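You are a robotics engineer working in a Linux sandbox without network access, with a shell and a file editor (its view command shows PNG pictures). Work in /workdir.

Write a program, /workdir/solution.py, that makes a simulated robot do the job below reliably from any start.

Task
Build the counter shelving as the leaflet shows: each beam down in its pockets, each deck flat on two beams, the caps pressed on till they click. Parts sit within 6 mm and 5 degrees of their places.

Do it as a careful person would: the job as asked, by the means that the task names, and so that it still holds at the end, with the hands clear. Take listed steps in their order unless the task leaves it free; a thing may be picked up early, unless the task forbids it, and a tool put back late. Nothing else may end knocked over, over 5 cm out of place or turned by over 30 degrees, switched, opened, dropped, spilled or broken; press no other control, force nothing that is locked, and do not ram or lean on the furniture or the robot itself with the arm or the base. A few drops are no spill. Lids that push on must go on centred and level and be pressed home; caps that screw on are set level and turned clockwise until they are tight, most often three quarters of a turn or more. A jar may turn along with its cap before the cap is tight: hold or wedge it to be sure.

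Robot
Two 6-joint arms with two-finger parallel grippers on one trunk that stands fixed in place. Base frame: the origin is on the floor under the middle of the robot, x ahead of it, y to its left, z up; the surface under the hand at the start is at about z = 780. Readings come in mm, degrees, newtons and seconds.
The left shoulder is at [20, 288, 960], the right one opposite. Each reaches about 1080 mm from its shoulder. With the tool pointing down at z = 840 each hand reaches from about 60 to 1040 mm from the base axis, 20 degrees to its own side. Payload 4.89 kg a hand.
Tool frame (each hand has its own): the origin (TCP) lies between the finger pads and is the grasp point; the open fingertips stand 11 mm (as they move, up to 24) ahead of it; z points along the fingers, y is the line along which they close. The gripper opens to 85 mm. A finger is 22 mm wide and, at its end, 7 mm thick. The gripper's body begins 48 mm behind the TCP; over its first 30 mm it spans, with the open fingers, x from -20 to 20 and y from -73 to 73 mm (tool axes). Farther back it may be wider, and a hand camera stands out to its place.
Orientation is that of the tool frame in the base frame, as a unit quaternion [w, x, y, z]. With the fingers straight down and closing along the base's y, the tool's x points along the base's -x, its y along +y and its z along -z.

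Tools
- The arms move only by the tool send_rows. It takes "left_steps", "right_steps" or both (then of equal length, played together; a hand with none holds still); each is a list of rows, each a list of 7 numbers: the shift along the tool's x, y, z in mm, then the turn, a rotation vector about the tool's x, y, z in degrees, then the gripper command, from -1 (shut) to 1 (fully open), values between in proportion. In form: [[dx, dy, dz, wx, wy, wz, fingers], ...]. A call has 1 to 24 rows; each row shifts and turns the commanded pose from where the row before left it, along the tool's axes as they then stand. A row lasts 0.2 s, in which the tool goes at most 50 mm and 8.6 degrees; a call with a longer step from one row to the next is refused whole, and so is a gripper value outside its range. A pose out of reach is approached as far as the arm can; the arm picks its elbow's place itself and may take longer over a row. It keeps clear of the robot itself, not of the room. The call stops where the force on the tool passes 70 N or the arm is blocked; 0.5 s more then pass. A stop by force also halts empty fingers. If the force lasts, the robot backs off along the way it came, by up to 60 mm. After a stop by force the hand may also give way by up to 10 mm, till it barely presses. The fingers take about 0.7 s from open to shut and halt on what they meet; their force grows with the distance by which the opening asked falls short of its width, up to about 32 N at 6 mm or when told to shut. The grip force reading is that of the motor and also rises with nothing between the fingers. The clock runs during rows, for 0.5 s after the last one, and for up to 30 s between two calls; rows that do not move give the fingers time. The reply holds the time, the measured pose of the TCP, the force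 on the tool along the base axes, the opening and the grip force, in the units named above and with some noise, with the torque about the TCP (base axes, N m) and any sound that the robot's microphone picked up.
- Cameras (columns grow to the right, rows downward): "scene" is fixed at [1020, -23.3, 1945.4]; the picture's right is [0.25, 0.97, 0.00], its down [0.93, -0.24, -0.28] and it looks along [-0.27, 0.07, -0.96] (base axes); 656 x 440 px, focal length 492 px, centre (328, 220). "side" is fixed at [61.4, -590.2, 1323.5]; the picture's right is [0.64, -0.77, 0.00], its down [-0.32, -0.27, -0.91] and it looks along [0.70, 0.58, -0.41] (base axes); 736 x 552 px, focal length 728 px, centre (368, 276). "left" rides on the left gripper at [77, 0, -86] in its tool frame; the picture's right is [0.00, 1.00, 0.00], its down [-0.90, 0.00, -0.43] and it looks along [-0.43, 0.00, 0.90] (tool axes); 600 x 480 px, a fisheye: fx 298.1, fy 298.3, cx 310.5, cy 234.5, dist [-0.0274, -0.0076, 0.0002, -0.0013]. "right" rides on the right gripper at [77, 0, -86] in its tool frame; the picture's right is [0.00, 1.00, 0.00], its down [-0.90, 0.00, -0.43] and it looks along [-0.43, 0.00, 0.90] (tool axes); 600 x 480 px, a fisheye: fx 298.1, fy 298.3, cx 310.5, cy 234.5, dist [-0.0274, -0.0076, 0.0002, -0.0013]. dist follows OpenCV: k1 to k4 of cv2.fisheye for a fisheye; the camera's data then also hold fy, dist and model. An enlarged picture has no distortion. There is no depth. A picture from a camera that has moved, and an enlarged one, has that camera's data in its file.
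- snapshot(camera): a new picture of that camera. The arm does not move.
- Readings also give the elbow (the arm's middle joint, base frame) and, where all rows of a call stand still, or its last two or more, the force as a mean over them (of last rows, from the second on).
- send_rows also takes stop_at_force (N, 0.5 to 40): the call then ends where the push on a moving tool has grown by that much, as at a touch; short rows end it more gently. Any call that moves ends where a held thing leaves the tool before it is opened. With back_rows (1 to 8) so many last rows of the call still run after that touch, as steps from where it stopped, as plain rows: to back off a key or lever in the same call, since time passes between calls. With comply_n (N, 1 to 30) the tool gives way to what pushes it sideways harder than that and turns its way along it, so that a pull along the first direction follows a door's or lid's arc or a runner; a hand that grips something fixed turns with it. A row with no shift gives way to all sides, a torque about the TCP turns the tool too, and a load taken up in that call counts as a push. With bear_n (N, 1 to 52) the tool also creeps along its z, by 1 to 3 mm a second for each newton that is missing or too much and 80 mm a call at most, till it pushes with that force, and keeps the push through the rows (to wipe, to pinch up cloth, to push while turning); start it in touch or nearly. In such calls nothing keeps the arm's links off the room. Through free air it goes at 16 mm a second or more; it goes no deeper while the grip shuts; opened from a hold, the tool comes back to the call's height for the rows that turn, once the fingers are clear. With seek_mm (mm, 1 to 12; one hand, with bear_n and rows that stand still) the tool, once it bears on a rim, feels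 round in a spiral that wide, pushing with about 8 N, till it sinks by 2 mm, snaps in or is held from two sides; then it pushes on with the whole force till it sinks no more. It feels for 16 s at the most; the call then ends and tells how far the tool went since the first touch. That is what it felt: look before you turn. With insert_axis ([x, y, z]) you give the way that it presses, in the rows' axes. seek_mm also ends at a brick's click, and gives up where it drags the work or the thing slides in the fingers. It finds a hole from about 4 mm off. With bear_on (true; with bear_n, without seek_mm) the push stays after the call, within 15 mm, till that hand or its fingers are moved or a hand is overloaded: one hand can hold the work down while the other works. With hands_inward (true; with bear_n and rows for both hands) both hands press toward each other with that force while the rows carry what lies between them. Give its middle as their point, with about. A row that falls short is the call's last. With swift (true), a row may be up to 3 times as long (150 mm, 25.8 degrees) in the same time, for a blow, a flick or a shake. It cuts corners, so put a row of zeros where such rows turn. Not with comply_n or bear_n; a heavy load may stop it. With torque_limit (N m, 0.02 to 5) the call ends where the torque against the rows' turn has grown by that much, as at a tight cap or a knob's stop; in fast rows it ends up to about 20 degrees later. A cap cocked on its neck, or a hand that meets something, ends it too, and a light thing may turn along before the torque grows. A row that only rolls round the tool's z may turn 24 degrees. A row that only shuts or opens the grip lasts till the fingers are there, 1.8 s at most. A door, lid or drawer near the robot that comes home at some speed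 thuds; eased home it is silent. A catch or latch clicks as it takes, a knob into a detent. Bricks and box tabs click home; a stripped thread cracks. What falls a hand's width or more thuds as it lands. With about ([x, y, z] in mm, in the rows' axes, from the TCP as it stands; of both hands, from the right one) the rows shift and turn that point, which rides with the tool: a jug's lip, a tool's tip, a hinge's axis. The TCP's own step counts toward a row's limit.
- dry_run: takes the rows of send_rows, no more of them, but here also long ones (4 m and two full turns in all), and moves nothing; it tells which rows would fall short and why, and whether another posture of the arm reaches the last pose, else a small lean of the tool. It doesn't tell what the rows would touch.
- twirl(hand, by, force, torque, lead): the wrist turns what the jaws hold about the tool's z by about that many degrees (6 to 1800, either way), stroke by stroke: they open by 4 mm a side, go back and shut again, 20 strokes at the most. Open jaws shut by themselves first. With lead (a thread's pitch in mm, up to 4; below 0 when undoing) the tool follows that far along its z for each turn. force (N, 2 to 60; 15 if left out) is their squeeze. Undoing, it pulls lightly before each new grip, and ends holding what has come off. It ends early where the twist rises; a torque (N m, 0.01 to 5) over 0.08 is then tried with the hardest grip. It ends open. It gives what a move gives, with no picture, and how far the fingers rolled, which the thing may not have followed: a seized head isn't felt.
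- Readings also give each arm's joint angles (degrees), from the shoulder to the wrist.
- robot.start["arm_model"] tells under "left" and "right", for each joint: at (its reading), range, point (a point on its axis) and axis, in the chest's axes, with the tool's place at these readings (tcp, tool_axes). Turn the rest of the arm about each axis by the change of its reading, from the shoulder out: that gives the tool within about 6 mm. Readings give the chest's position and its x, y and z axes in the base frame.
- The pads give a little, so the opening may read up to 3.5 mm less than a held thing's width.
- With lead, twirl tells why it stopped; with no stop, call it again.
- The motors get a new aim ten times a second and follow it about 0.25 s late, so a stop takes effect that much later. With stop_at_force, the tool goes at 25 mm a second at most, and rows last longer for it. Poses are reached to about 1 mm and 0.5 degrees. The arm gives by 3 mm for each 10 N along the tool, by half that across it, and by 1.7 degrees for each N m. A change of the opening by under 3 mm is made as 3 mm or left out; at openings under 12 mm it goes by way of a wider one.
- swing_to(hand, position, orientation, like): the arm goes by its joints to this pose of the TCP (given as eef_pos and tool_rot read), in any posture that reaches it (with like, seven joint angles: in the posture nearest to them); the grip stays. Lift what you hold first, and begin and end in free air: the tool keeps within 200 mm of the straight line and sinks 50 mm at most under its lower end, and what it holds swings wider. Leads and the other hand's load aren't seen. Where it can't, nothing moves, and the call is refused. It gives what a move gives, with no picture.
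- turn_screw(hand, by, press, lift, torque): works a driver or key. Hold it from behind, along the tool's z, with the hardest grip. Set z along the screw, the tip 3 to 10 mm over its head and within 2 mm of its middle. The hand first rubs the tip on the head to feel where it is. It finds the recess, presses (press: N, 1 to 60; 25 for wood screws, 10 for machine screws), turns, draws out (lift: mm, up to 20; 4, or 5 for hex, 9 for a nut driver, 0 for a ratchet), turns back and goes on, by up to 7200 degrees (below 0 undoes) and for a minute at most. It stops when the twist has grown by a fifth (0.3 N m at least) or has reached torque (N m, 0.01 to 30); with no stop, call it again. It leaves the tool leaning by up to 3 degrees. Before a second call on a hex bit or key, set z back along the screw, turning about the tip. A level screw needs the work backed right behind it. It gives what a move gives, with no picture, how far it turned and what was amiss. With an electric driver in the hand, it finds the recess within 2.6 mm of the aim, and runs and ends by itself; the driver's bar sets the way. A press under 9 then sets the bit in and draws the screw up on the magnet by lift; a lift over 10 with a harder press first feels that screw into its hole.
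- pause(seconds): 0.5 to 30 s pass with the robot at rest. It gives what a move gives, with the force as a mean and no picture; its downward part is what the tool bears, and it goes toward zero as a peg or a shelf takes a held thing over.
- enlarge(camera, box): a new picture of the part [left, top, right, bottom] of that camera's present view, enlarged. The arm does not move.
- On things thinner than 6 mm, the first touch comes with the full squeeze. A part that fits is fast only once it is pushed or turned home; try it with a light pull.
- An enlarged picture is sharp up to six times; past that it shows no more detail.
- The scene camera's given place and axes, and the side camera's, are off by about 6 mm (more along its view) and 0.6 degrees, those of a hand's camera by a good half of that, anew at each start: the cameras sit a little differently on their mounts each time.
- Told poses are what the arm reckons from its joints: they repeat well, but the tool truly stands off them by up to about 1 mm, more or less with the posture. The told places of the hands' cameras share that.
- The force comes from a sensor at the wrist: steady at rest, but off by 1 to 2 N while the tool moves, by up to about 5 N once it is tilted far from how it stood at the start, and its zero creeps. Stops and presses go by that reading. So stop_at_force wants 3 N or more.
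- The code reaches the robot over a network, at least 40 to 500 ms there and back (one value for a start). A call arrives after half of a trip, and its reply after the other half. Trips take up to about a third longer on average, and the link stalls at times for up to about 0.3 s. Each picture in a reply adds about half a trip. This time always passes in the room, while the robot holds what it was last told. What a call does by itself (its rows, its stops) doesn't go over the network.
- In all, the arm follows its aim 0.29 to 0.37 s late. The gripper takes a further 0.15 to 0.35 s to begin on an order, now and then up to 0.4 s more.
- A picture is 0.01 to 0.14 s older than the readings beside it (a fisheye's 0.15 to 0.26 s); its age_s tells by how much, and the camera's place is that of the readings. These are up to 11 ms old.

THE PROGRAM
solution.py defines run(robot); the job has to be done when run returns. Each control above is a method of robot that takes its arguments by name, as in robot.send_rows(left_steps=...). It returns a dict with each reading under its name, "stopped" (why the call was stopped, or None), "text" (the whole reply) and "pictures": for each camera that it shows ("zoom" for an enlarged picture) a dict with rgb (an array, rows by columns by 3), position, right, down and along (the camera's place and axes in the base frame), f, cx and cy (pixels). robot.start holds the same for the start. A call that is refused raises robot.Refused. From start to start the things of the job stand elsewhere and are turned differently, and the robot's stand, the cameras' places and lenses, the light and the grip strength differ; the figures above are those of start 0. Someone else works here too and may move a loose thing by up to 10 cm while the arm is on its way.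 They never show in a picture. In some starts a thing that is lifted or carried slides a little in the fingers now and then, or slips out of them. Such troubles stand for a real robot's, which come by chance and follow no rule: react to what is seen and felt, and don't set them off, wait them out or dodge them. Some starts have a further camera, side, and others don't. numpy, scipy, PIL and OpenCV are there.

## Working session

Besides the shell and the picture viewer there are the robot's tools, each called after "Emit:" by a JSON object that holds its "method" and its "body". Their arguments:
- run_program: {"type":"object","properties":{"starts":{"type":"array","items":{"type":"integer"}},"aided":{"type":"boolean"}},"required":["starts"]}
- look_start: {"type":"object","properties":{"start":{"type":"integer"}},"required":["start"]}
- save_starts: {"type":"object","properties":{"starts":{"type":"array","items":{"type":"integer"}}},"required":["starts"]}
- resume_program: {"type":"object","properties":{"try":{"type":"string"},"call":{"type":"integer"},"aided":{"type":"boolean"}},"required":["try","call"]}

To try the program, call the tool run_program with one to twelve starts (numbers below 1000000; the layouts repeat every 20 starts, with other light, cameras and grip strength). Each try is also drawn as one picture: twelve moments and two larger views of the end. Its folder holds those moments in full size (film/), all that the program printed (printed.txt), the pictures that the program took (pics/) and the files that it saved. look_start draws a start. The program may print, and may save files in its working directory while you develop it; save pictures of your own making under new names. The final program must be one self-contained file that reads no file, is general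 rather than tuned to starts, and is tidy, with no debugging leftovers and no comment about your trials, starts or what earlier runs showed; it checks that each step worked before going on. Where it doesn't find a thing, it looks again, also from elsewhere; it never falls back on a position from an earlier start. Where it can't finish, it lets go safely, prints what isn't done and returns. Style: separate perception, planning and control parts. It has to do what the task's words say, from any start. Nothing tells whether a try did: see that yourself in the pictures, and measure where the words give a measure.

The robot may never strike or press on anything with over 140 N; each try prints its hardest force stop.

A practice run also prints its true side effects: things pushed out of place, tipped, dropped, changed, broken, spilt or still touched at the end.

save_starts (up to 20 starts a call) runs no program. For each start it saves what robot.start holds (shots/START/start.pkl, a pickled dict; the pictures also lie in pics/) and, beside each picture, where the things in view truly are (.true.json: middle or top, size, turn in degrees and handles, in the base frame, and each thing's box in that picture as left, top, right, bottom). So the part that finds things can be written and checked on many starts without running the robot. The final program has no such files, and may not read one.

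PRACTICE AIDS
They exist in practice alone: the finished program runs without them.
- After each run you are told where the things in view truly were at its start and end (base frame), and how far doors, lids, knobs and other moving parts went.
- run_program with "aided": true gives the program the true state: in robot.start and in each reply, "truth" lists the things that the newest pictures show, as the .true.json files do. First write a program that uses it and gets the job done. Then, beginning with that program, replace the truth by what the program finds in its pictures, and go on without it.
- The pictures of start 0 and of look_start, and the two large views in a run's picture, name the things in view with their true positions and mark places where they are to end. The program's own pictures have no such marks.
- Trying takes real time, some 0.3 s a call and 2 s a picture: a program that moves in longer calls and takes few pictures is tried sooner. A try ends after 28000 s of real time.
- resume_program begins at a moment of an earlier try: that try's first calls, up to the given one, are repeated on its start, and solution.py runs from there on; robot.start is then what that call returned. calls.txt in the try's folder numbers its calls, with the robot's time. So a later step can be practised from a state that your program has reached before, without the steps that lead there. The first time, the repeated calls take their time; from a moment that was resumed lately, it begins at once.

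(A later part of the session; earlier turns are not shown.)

View /workdir/tmp/m1.png

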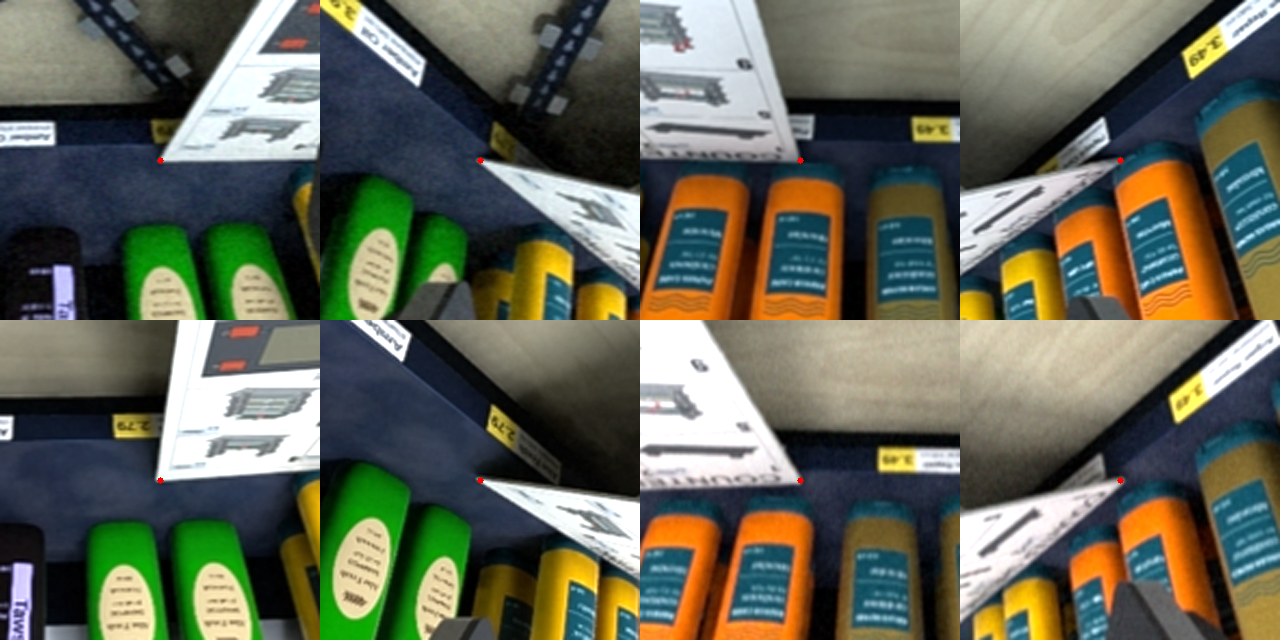

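```bash
cd /workdir; wc -l src/*.py; cat tmp/build.sh; cat tmp/dev.py
```

```text
    73 src/a_geometry.py
    66 src/b_kinematics.py
   347 src/c_shapes.py
   114 src/d_camera.py
   181 src/e_fit.py
   379 src/f_find.py
   151 src/g_paths.py
   407 src/h_plans.py
   200 src/h_shifts.py
    66 src/i_views.py
   197 src/k_arm.py
   241 src/m_watch.py
   253 src/n_handle.py
   123 src/p_job.py
  2798 total
#!/bin/bash
# usage: build.sh extra.py ...   (concatenates src + extras into solution.py)
cd /workdir; cat src/*.py "$@" > solution.py; python3 -m py_compile solution.py


import pickle, os, time
LOG = []
def _fmt(v):
    if isinstance(v, np.ndarray) and v.ndim == 0: v = float(v)
    if isinstance(v, np.ndarray) and v.shape == (4, 4): return _fmt(np.r_[v[:3, 3], turn_of(v[:3, :3])])
    if isinstance(v, (np.ndarray, list, tuple)): return '[' + ' '.join(_fmt(x) for x in v) + ']'
    if isinstance(v, (float, np.floating)): return f'{v:.2f}' if abs(v) < 10 else f'{v:.1f}'
    return str(v)
RIG = []
def log(*a):
    with open('log.txt', 'a') as f:
        f.write((f'c{RIG[0].ncall} p{RIG[0].npic} t{RIG[0].reply["time_s"]:.0f} ' if RIG else '') + ' '.join(_fmt(x) for x in a) + '\n')
_init, _call, _pic = Rig.__init__, Rig.call, Rig.picture
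def _i(s, robot):
    s.ncall = s.npic = 0
    _init(s, robot); RIG[:] = [s]
def _c(s, control, **k):
    s.ncall += 1; r = _call(s, control, **k)
    extra = [l[:130] for l in r['text'].split('\n') if not l.startswith(('time_s', 'left', 'right', 'chest')) and 'as much as was asked' not in l]
    if extra: log('   reply', extra, [k for k in r if not k.startswith(('time_s', 'left', 'right', 'chest', 'stopped', 'text', 'pictures'))])
    return r
def _p(s, name, crop):
    s.ncall += 1; s.npic += 1; v = _pic(s, name, crop)
    pickle.dump((name, v.opening, [b.T for b in v.blockers], [a.width for a in s.arms.values()], JOB and JOB[0].scene and brief(JOB[0])), open(f'v{s.npic:03d}.pkl', 'wb'))
    return v
JOB = []
def brief(job):
    sc = job.scene
    return {'things': [t and (t.shape.kind, t.T) for t in [sc.tray, sc.stand, sc.base] + sc.loose], 'built': [((s.shape.kind, s.i, s.j, s.level), t.T) for s, t in sc.built.items()],
            'held': [(a.load.shape.kind, a.held().T) for a in job.arms if a.load]}
_jinit = Job.__init__
def _j(s, rig): _jinit(s, rig); JOB[:] = [s]
Job.__init__ = _j
Rig.__init__, Rig.call, Rig.picture = _i, _c, _p
SHAPES = {s.kind: s for s in (POST, BEAM, DECK, CAP, BASE, TRAY, STAND)}
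def dump(rig, scene, name='state.pkl', clutter=False):
    pickle.dump({'cams': {n: (c.correction, c.table_tone) for n, c in rig.cameras.items()},
                 'things': [t and (t.shape.kind, t.T) for t in [scene.tray, scene.stand, scene.base] + scene.loose],
                 'built': [((s.shape.kind, s.i, s.j, s.level), t.T) for s, t in scene.built.items()],
                 'clutter': scene.clutter.distance.astype(np.float16) if clutter else None}, open(name, 'wb'))
def restore(rig, name, first=None):
    d = pickle.load(open(name, 'rb'))
    for n, (c, t) in d['cams'].items():
        if rig and n in rig.cameras: rig.cameras[n].correction, rig.cameras[n].table_tone = c, t
    th = [t and Thing(SHAPES[t[0]], t[1]) for t in d['things']]
    sc = Scene(*th[:3]); sc.loose = th[3:]
    for t in sc.loose:
        if t.shape is BEAM and t.T[2, 2] < -0.7: pass
    sc.clutter = Clutter.__new__(Clutter)
    sc.clutter.distance = (pickle.load(open(first, 'rb')) if first else d)['clutter'].astype(np.float32); sc.clutter.taken = sc.clutter.distance < 0; sc.clutter.leave_out(sc.things())
    sc.built = {Slot(SHAPES[k], i, j, l): Thing(SHAPES[k], T) for (k, i, j, l), T in d['built']}
    for t in sc.things(): t.T = pose(t.at, Rotation.from_matrix(t.T[:3, :3]).as_matrix())
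    return sc
def resumed(robot, name):
    import json
    first = pickle.load(open('/workdir/shots/0/start.pkl', 'rb')); d = '/workdir/runs/' + name + '/pics/000_'; d = d if os.path.exists(d + 'left.json') else sorted(__import__('glob').glob('/workdir/runs/*_' + name.split('_')[1] + '/pics/000_left.json'))[-1][:-9]
    st = dict(robot.pause(seconds=0.5)); st['arm_model'] = robot.start.get('arm_model', first['arm_model'])
    st['pictures'] = {n: dict(json.load(open(d + n + '.json')), rgb=cv2.imread(d + n + '.png')) for n in ('left', 'right', 'scene')}
    robot.start = st
    return Rig(robot)
def checkpoint(job):
    if not job.scene or any(a.load for a in job.arms): return
    n = len(job.scene.built); dump(job.rig, job.scene, f'state_c{job.rig.ncall}.pkl', True); log('CHECKPOINT built', n, 'real', round(time.time() - T0), 'cpu', round(time.process_time()), 'MB', __import__('resource').getrusage(0).ru_maxrss // 1024)
T0 = time.time()
def resume_job(robot, name, call):
    job = Job(resumed(robot, name)); job.lookout.scene = restore(job.rig, f'/workdir/runs/{name}/state_c{call}.pkl'); job.rig.ncall = call + 1; return job
```

```bash
cd /workdir; cat src/p_job.py; cat src/m_watch.py
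```

```text
# ---------------------------------------------------------------- the job

MOST_MOVES, MOST_SEARCHES = 30, 3


class Job:
    """Works through the leaflet. Each move is chosen from the scene as it then is, so that a failed one is made good."""

    def __init__(self, rig):
        self.rig, self.arms = rig, list(rig.arms.values())
        self.lookout = Lookout(rig)
        self.handler = Handler(rig, self.lookout)
        self.inspected, self.insertions, self.searches = [], 0, 0

    @property
    def scene(self):
        return self.lookout.scene

    def build(self):
        """Makes moves till the shelving is done, or till they no longer lead anywhere."""
        moves, built = 0, 0
        while moves < MOST_MOVES and self.searches <= MOST_SEARCHES and self.undone():
            try:
                self.move()
            except Trouble as trouble:
                log("TROUBLE", trouble)
                self.inspected = []
            moves += 1
            if self.scene and len(self.scene.built) > built:
                moves, built, self.searches = 0, len(self.scene.built), 0
            checkpoint(self)

    def undone(self):
        slots = [slot for step in leaflet() for slot in step]
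        return [slot for slot in slots if not self.scene or slot not in self.scene.built or slot in self.scene.unclicked]

    def move(self):
        if not self.scene:
            self.searches += 1
            return self.lookout.survey()
        if not self.scene.open_slots():
            return self.finish_cap(self.scene.unclicked[0])
        arm = next((arm for arm in self.arms if arm.load), None)
        try:
            return self.deliver(arm) if arm else self.fetch(self.scene.open_slots()[0].shape)
        except Lost as lost:
            log("LOST", lost.place)
            self.lookout.search_near(lost.place)
            raise

    def fetch(self, shape):
        """Takes a part of this shape, or does what brings one nearer to being taken."""
        parts = [part for part in self.scene.loose if part.shape is shape]
        move = next_move(self.scene, self.arms, parts) or next_move(self.scene, self.arms, in_the_way(self.scene, parts))
        if move and move.part not in self.inspected:
            if not self.lookout.inspect(move.part, move.arm):
                return
            self.inspected.append(move.part)
            again = next_move(self.scene, self.arms, [move.part])
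            if type(again) is not type(move) or again.cost > move.cost + 15:
                return
            move = again
        if not move:
            return self.look_again(shape, parts)
        self.inspected, self.insertions = [], 0
        log("MOVE", type(move).__name__, move.part.shape.kind, move.part.T, move.arm.side, move.cost, *([move.grasp.T] if isinstance(move, Pick) else [move.end, move.pressed, move.tools[0][:3, 3]]))
        if isinstance(move, Pick):
            return self.handler.take(move)
        before, move.part.T = move.part.T, self.handler.drag(move)
        if self.lookout.inspect(move.part, move.arm, before):
            self.inspected.append(move.part)

    def look_again(self, shape, parts):
        """Where no move is in sight: looks closely at the parts that are known, then for those that aren't."""
        part = next((part for part in parts if part not in self.inspected), None)
        if part:
            self.inspected.append(part)
            self.lookout.inspect(part, min(self.arms, key=lambda arm: np.linalg.norm(arm.shoulder - part.at)))
        else:
            self.searches += 1
            self.scene.failures.clear()
            self.lookout.search(shape)

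    def deliver(self, arm):
        """Builds the held part in if that is due and the grasp allows it, and else lays it down."""
        planner, grasp = Planner(self.scene, arm.held(), self.arms), held_grasp(arm)
        due = self.scene.open_slots()[0].shape is arm.load.shape and self.insertions < 2
        placing = due and planner.insertion(arm, grasp)
        if placing:
            self.insertions += 1
            log("INSERT", placing.slot, placing.cost)
            return self.handler.insert(arm, placing)
        placing = planner.staging(arm, grasp)
        if not placing:
            raise Trouble(f"there is no place to lay a {arm.load.shape.kind} down")
        log("STAGE", placing.poses[-1])
        return self.handler.put_down(arm, placing)

    def finish_cap(self, slot):
        self.searches += 1
        if self.handler.press_home(slot):
            self.scene.unclicked.remove(slot)
            self.searches = 0

    def wind_up(self):
        """Lays down what is still held, and takes both hands clear."""
        for arm in self.arms:
            with contextlib.suppress(Trouble):
                if arm.load:
                    self.insertions = math.inf
                    self.deliver(arm)
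            with contextlib.suppress(Trouble):
                arm.park(self.lookout.solids())


def run(robot):
    job = Job(Rig(robot))
    job.build()
    job.wind_up()
    undone = job.undone()
    print("Not done: " + ", ".join(map(str, undone)) if undone else "The shelving is built.")


# ---------------------------------------------------------------- control: keeping the scene up to date

SEAT_SLACK = {POST: np.array([2.0, 2.0, 8.0, 1.0, 1.0, 1.0]), BEAM: np.array([2.0, 2.0, 6.0, 0.3, 4.0, 1.0]),
              DECK: np.array([3.0, 3.0, 5.0, 3.0, 3.0, 2.0]), CAP: np.array([1.0, 1.0, 4.0, 1.0, 1.0, 1.0])}
UNKNOWN_BENCH = Shape("bench", [block((560, 1500), (-1200, 1200), (0, TABLE_Z + 265))])


def box_round(place, reach, height):
    """Two corners of the space over the bench round a place."""
    return np.r_[np.maximum(place - reach, BENCH[0])[:2], TABLE_Z], np.r_[np.minimum(place + reach, BENCH[1])[:2], TABLE_Z + height]


class Lookout:
    """Moves the hands' cameras about and keeps the scene true to what they show."""

    def __init__(self, rig):
        self.rig, self.scene = rig, None

    @property
    def free_arms(self):
        return [arm for arm in self.rig.arms.values() if not arm.load]

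    def solids(self):
        return self.scene.solids() if self.scene else Solids([Thing(UNKNOWN_BENCH, np.eye(4)), Thing(TRUNK, np.eye(4))])

    def overview(self):
        views = []
        for arm in self.free_arms:
            arm.other.park(self.solids())
            for q in overview_postures(arm.space(self.solids()), arm.side):
                if arm.go(q, self.solids()):
                    views.append(self.rig.picture(arm.side, OVERVIEW_CROP))
        return views

    def survey(self):
        """Calibrates the cameras and finds everything on the bench."""
        for arm in self.rig.arms.values():
            arm.straight(shifted(arm.aim, max(TABLE_Z + 370 - arm.aim[2, 3], 0) * Z), 40.0)
        views = self.overview()
        calibrate(views)
        learn_table_tone(views)
        stand = find_stand(views)
        known = [stand] if stand else []
        tray = find_tray(views, known)
        base = tray and find_base(views, known, shifted(tray.T, PLATE_THICKNESS * Z))
        if not base:
            raise Trouble("the base plate wasn't found")
        self.scene = Scene(tray, stand, base)
        self.detect(views)
        self.scene.clutter = Clutter(views, self.scene.things(), tray)
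        self.peek(views, POST)

    def detect(self, views, low=BENCH[0], high=BENCH[1] + 63 * Z):
        """Adds to the scene the missing parts that the views show between two corners."""
        for shape in filter(self.scene.missing, COUNTS):
            found = find_parts(shape, views, self.scene.things(), self.scene.missing(shape), low, high)
            log("found", shape.kind, [(part.at, part.merit) for part in found] if len(found) < 3 else len(found))
            self.scene.loose += found
            if found and self.scene.clutter:
                self.scene.clutter.leave_out(found)

    def peek(self, views, shape):
        """Looks into the places that the views leave hidden, while a part of this shape is missing."""
        views, done = list(views), np.zeros((1, 3))
        for _ in range(3):
            spots = hidden_places(self.scene, views)
            spots = spots[spatial.distance.cdist(spots, done).min(1) > 100]
            if len(spots) < 4 or not self.scene.missing(shape):
                return
            close = spatial.distance.cdist(spots, spots) < 130
            spots = spots[close[close.sum(1).argmax()]]
            done = np.vstack([done, spots.mean(0)])
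            log("peek", done[-1], len(spots))
            views += self.views(self.free_arms, spots, 260.0, 3)
            self.detect(views, *box_round(done[-1], 280, 63))

    def search(self, shape):
        """Looks over the whole bench again, and gives up the parts of this shape that were never seen well."""
        views = self.overview()
        self.scene.loose = [part for part in self.scene.loose if part.shape is not shape or part.merit > SURE_MERIT]
        self.refresh(views)
        self.detect(views)
        self.detect(views, *box_round(self.scene.base.at, 170, 290))
        self.peek(views, shape)

    def view(self, arms, points, distance, earlier=(), subject=None):
        """A picture of some points from the best new side that one of the arms can reach, or None."""
        hiders, options = Solids(self.scene.things(subject)), []
        for arm in arms:
            space = Space(arm.kinematics, self.solids(), arm.parked_other, arm.opening, arm.load)
            found = viewpoints(space, arm.q, points, hiders, distance, new_side([view.eye for view in earlier], subject))
            options += [(cost, arm, q) for cost, q in itertools.islice(found, 3)]
        for _, arm, q in sorted(options, key=lambda option: option[0]):
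            arm.other.park(self.solids())
            if arm.go(q, self.solids()):
                return self.rig.picture_of(arm, padded(points, 28))
        return None

    def views(self, arms, points, distance, count, subject=None):
        views = []
        for _ in range(count):
            views += filter(None, [self.view(arms, points, distance, views, subject)])
        return views

    def inspect(self, part, arm, *other_poses):
        """Looks closely at a loose part. Tells whether it lies about where it was thought to, or at one of the other poses."""
        shape, poses = part.shape, (part.T, *other_poses)
        points = np.vstack([apply(T, shape.spheres[::1 + len(poses) * len(shape.spheres) // 24, :3]) for T in poses])
        views = self.views([arm], points, VIEW_DISTANCE[shape.kind], 2, part)
        others = self.scene.things(part)
        tries = [fit(part, views, others, (3, 1.5, 1), np.full(6, 2.0)), fit(part, views, others)]
        tries = [way_up(tried, views, others) for tried in tries]
        tries += [fit_part(shape, T, views, others) for T in poses]
        merits = [merit(tried, views, others) - 0.1 * self.scene.floats(tried, part) - 0.015 * min(k, 2) for k, tried in enumerate(tries)]
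        log("inspect", shape.kind, part.at, merits, [gap(t.T, part.T) for t in tries])
        if max(merits) < SURE_MERIT:
            tries += find_parts(shape, views, others, 1, *box_round(points.mean(0), 200, 63))
            merits += [tried.merit - 0.1 for tried in tries[len(merits):]]
            log("  wider", merits[-1], tries[-1].at)
        if max(merits) > 0.42:
            part.T, part.merit = tries[int(np.argmax(merits))].T, max(merits)
            self.refresh(views, part)
            return True
        self.scene.loose.remove(part)
        self.search_near(part.at, views)
        return False

    def refresh(self, views, *without):
        """Fits the loose parts that these views show well, and forgets those that have gone."""
        for part in [part for part in self.scene.loose if not any(part is other for other in without)]:
            others = self.scene.things(part)
            shown = [len(s.edges) for s in sightings_of(part, views, others)]
            if sum(shown) > 0.3 * len(part.shape.edges):
                fitted = fit(part, views, others, slack=np.array([3.0, 3.0, 3.0, 4.0, 4.0, 4.0]))
                if fitted.score > 0.55 and len(shown) > 1:
                    part.T = fitted.T
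                elif fitted.score < 0.35 and colour_share(part, views, others) < 0.4:
                    log("gone", part.shape.kind, part.at, fitted.score)
                    self.scene.loose.remove(part)

    def search_near(self, place, views=()):
        """Looks for missing parts within a good hand's length of a place."""
        points = place * (1, 1, 0) + sheet((-150, 150), (-150, 150), 75) + (TABLE_Z + 30) * Z
        views = [*views, *self.views(self.free_arms, points, 330.0, 3)]
        self.refresh(views)
        self.detect(views, *box_round(place, 260, 63))
        if np.linalg.norm((place - self.scene.base.at)[:2]) < 250:
            self.detect(views, *box_round(self.scene.base.at, 170, 290))

    def glance(self, part, arm):
        """A last look at a part from just before the touch, to see that it is still there."""
        views, others = self.pictures_of(arm, padded(part.spheres()[:, :3], 20)), self.scene.things(part)
        if shown_edges(part, views, others) < 25:
            return
        fitted = fit(part, views, others, (4, 2, 1), np.full(6, 1.5))
        log("glance", fitted.score, fitted.support, fitted.at - part.at, gap(fitted.T, part.T)[1])
        if fitted.score < 0.4:
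            raise Trouble(f"a {part.shape.kind} has moved")
        part.T = fitted.T

    def watch(self, arm, tools, points):
        """Sets the other hand's camera beside the way that an arm is about to go. Tells whether it could."""
        helper, solids = arm.other, self.solids()
        postures = filter(lambda q: q is not None, (arm.space(solids).posture(T) for T in tools))
        swept = np.vstack([arm.spheres(q) for q in (arm.q, *postures)]) + (0, 0, 0, 12)
        hiders = Solids([*self.scene.things(), arm.hand(tools[-1])])
        space = Space(helper.kinematics, solids, swept, helper.width)
        found = viewpoints(space, helper.q, points, hiders, 300.0, along_level(unit(tools[-1][:3, 1] * (1, 1, 0) - 0.01 * X)))
        return any(helper.go(q, solids) for _, q in itertools.islice(found, 3))

    def find_load(self, arm, views):
        """Fits the part in a hand to pictures. Tells whether they agree with where it is then taken to be."""
        held, others = arm.held(), self.scene.things()
        closing = np.abs(arm.load.T[1, :3]) > 0.7
        loose, tight = np.r_[np.where(closing, 1.5, 8.0), np.where(closing, 10.0, 1.0)], np.r_[[1.0] * 3, np.where(closing, 0.05, 0.5)]
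        side_on = shown_edges(held, [view for view in views if view.camera is not self.rig.cameras[arm.side]], others) > 20
        well_seen = side_on or held.shape in (POST, DECK)
        sag = unit(arm.T[:3, 1] * arm.T[2, 1] - Z)
        sunk = [Thing(held.shape, shifted(held.T, depth * sag)) for depth in (0, 5, 10)[:3 if well_seen else 1]]
        best = best_fit(sunk, views, others, (4, 3, 1.5, 1), loose if well_seen else tight)
        if best.score < 0.7:
            slips = [arm.T @ pose((x, 0, z + 12), rot(Y, turn)) @ pose(-12 * Z) @ arm.load.T
                     for turn in both(0, 5, 11, 20, 30) for x, z in ((0, 0), (7, 0), (-7, 0), (0, 7))]
            other = best_fit([Thing(held.shape, T) for T in slips], views, others, (6, 4, 2, 1), loose)
            best = other if other.score > best.score + (0.03 if side_on else 0.25) else best
        log("load", len(views), side_on, best.score, best.support, inv(held.T) @ best.T)
        if best.score > 0.3:
            arm.load.T = inv(arm.T) @ best.T
        return best.score > 0.3 or shown_edges(held, views, others) < 25

    def find_shelving(self, views, side_views=(), hiders=()):
        """Fits the shelving to a hand's pictures, ties the other hand's to it, and finds the lean of each post."""
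        scene = self.scene
        others = [*scene.things(*scene.shelving()), *hiders]
        for group in (views, side_views):
            whole = joined(scene.shelving())
            if shown_edges(whole, group, others) < 35:
                log("shelving not in view")
                continue
            whole = fit(whole, group, others, (5, 3, 1.5, 1), np.array([3.0, 3.0, 1.5, 0.2, 0.2, 0.7]))
            log("shelving", whole.score, whole.support, inv(scene.base.T) @ whole.T)
            if whole.score < 0.35:
                raise Trouble("the shelving isn't where it was")
            if group is views:
                scene.move_shelving(whole.T)
            for view in group:
                view.registration = scene.base.T @ inv(whole.T) @ view.registration
        for slot, post in scene.built.items():
            if slot.shape is POST:
                fitted = fit(post, [*views, *side_views], [*scene.things(post), *hiders], (3, 1.5, 1), np.array([0.7, 0.7, 0.3, 0.3, 0.3, 0.3]))
                if fitted.score > 0.5 and fitted.support > 25:
                    post.T = fitted.T
                log("  post", slot.i, slot.j, fitted.score, fitted.support, apply(inv(scene.base.T) @ post.T, 125 * Z) - apply(slot.local, 125 * Z))

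    def seated(self, slot, T, views):
        """Whether a part lies at its seat T, going by these views or, if they leave a doubt, by closer ones."""
        others = self.scene.things(self.scene.built.get(slot))
        for closer in (False, True):
            if closer:
                self.scene.built[slot] = Thing(slot.shape, T)
                views = self.views(self.free_arms, apply(T, WATCHED[slot.shape]), 260.0, 3, self.scene.built[slot])
                del self.scene.built[slot]
                self.find_shelving(views, hiders=[Thing(slot.shape, T)])
            part = fit(Thing(slot.shape, T), views, others, (5, 3, 1.5, 1), SEAT_SLACK[slot.shape])
            distance, angle = gap(part.T, T)
            log("SEATED", slot, part.score, part.support, inv(T) @ part.T)
            if part.score > 0.45 and distance < 3.5 and angle < 3.5:
                return True
        self.detect(views, *box_round(self.scene.base.at, 170, 290))
        for part in self.scene.loose:
            if part.shape is slot.shape and any(np.all(np.less(gap(part.T @ S, T), (4, 5))) for S in part.shape.symmetries):
                self.scene.loose.remove(part)
                return True
        return False

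    def pictures_of(self, arm, *groups):
        """A picture from where the hand stands of each group of points that its camera can see."""
        pictures = (self.rig.picture_of(arm, points) for points in groups)
        return [picture for picture in pictures if picture]
```

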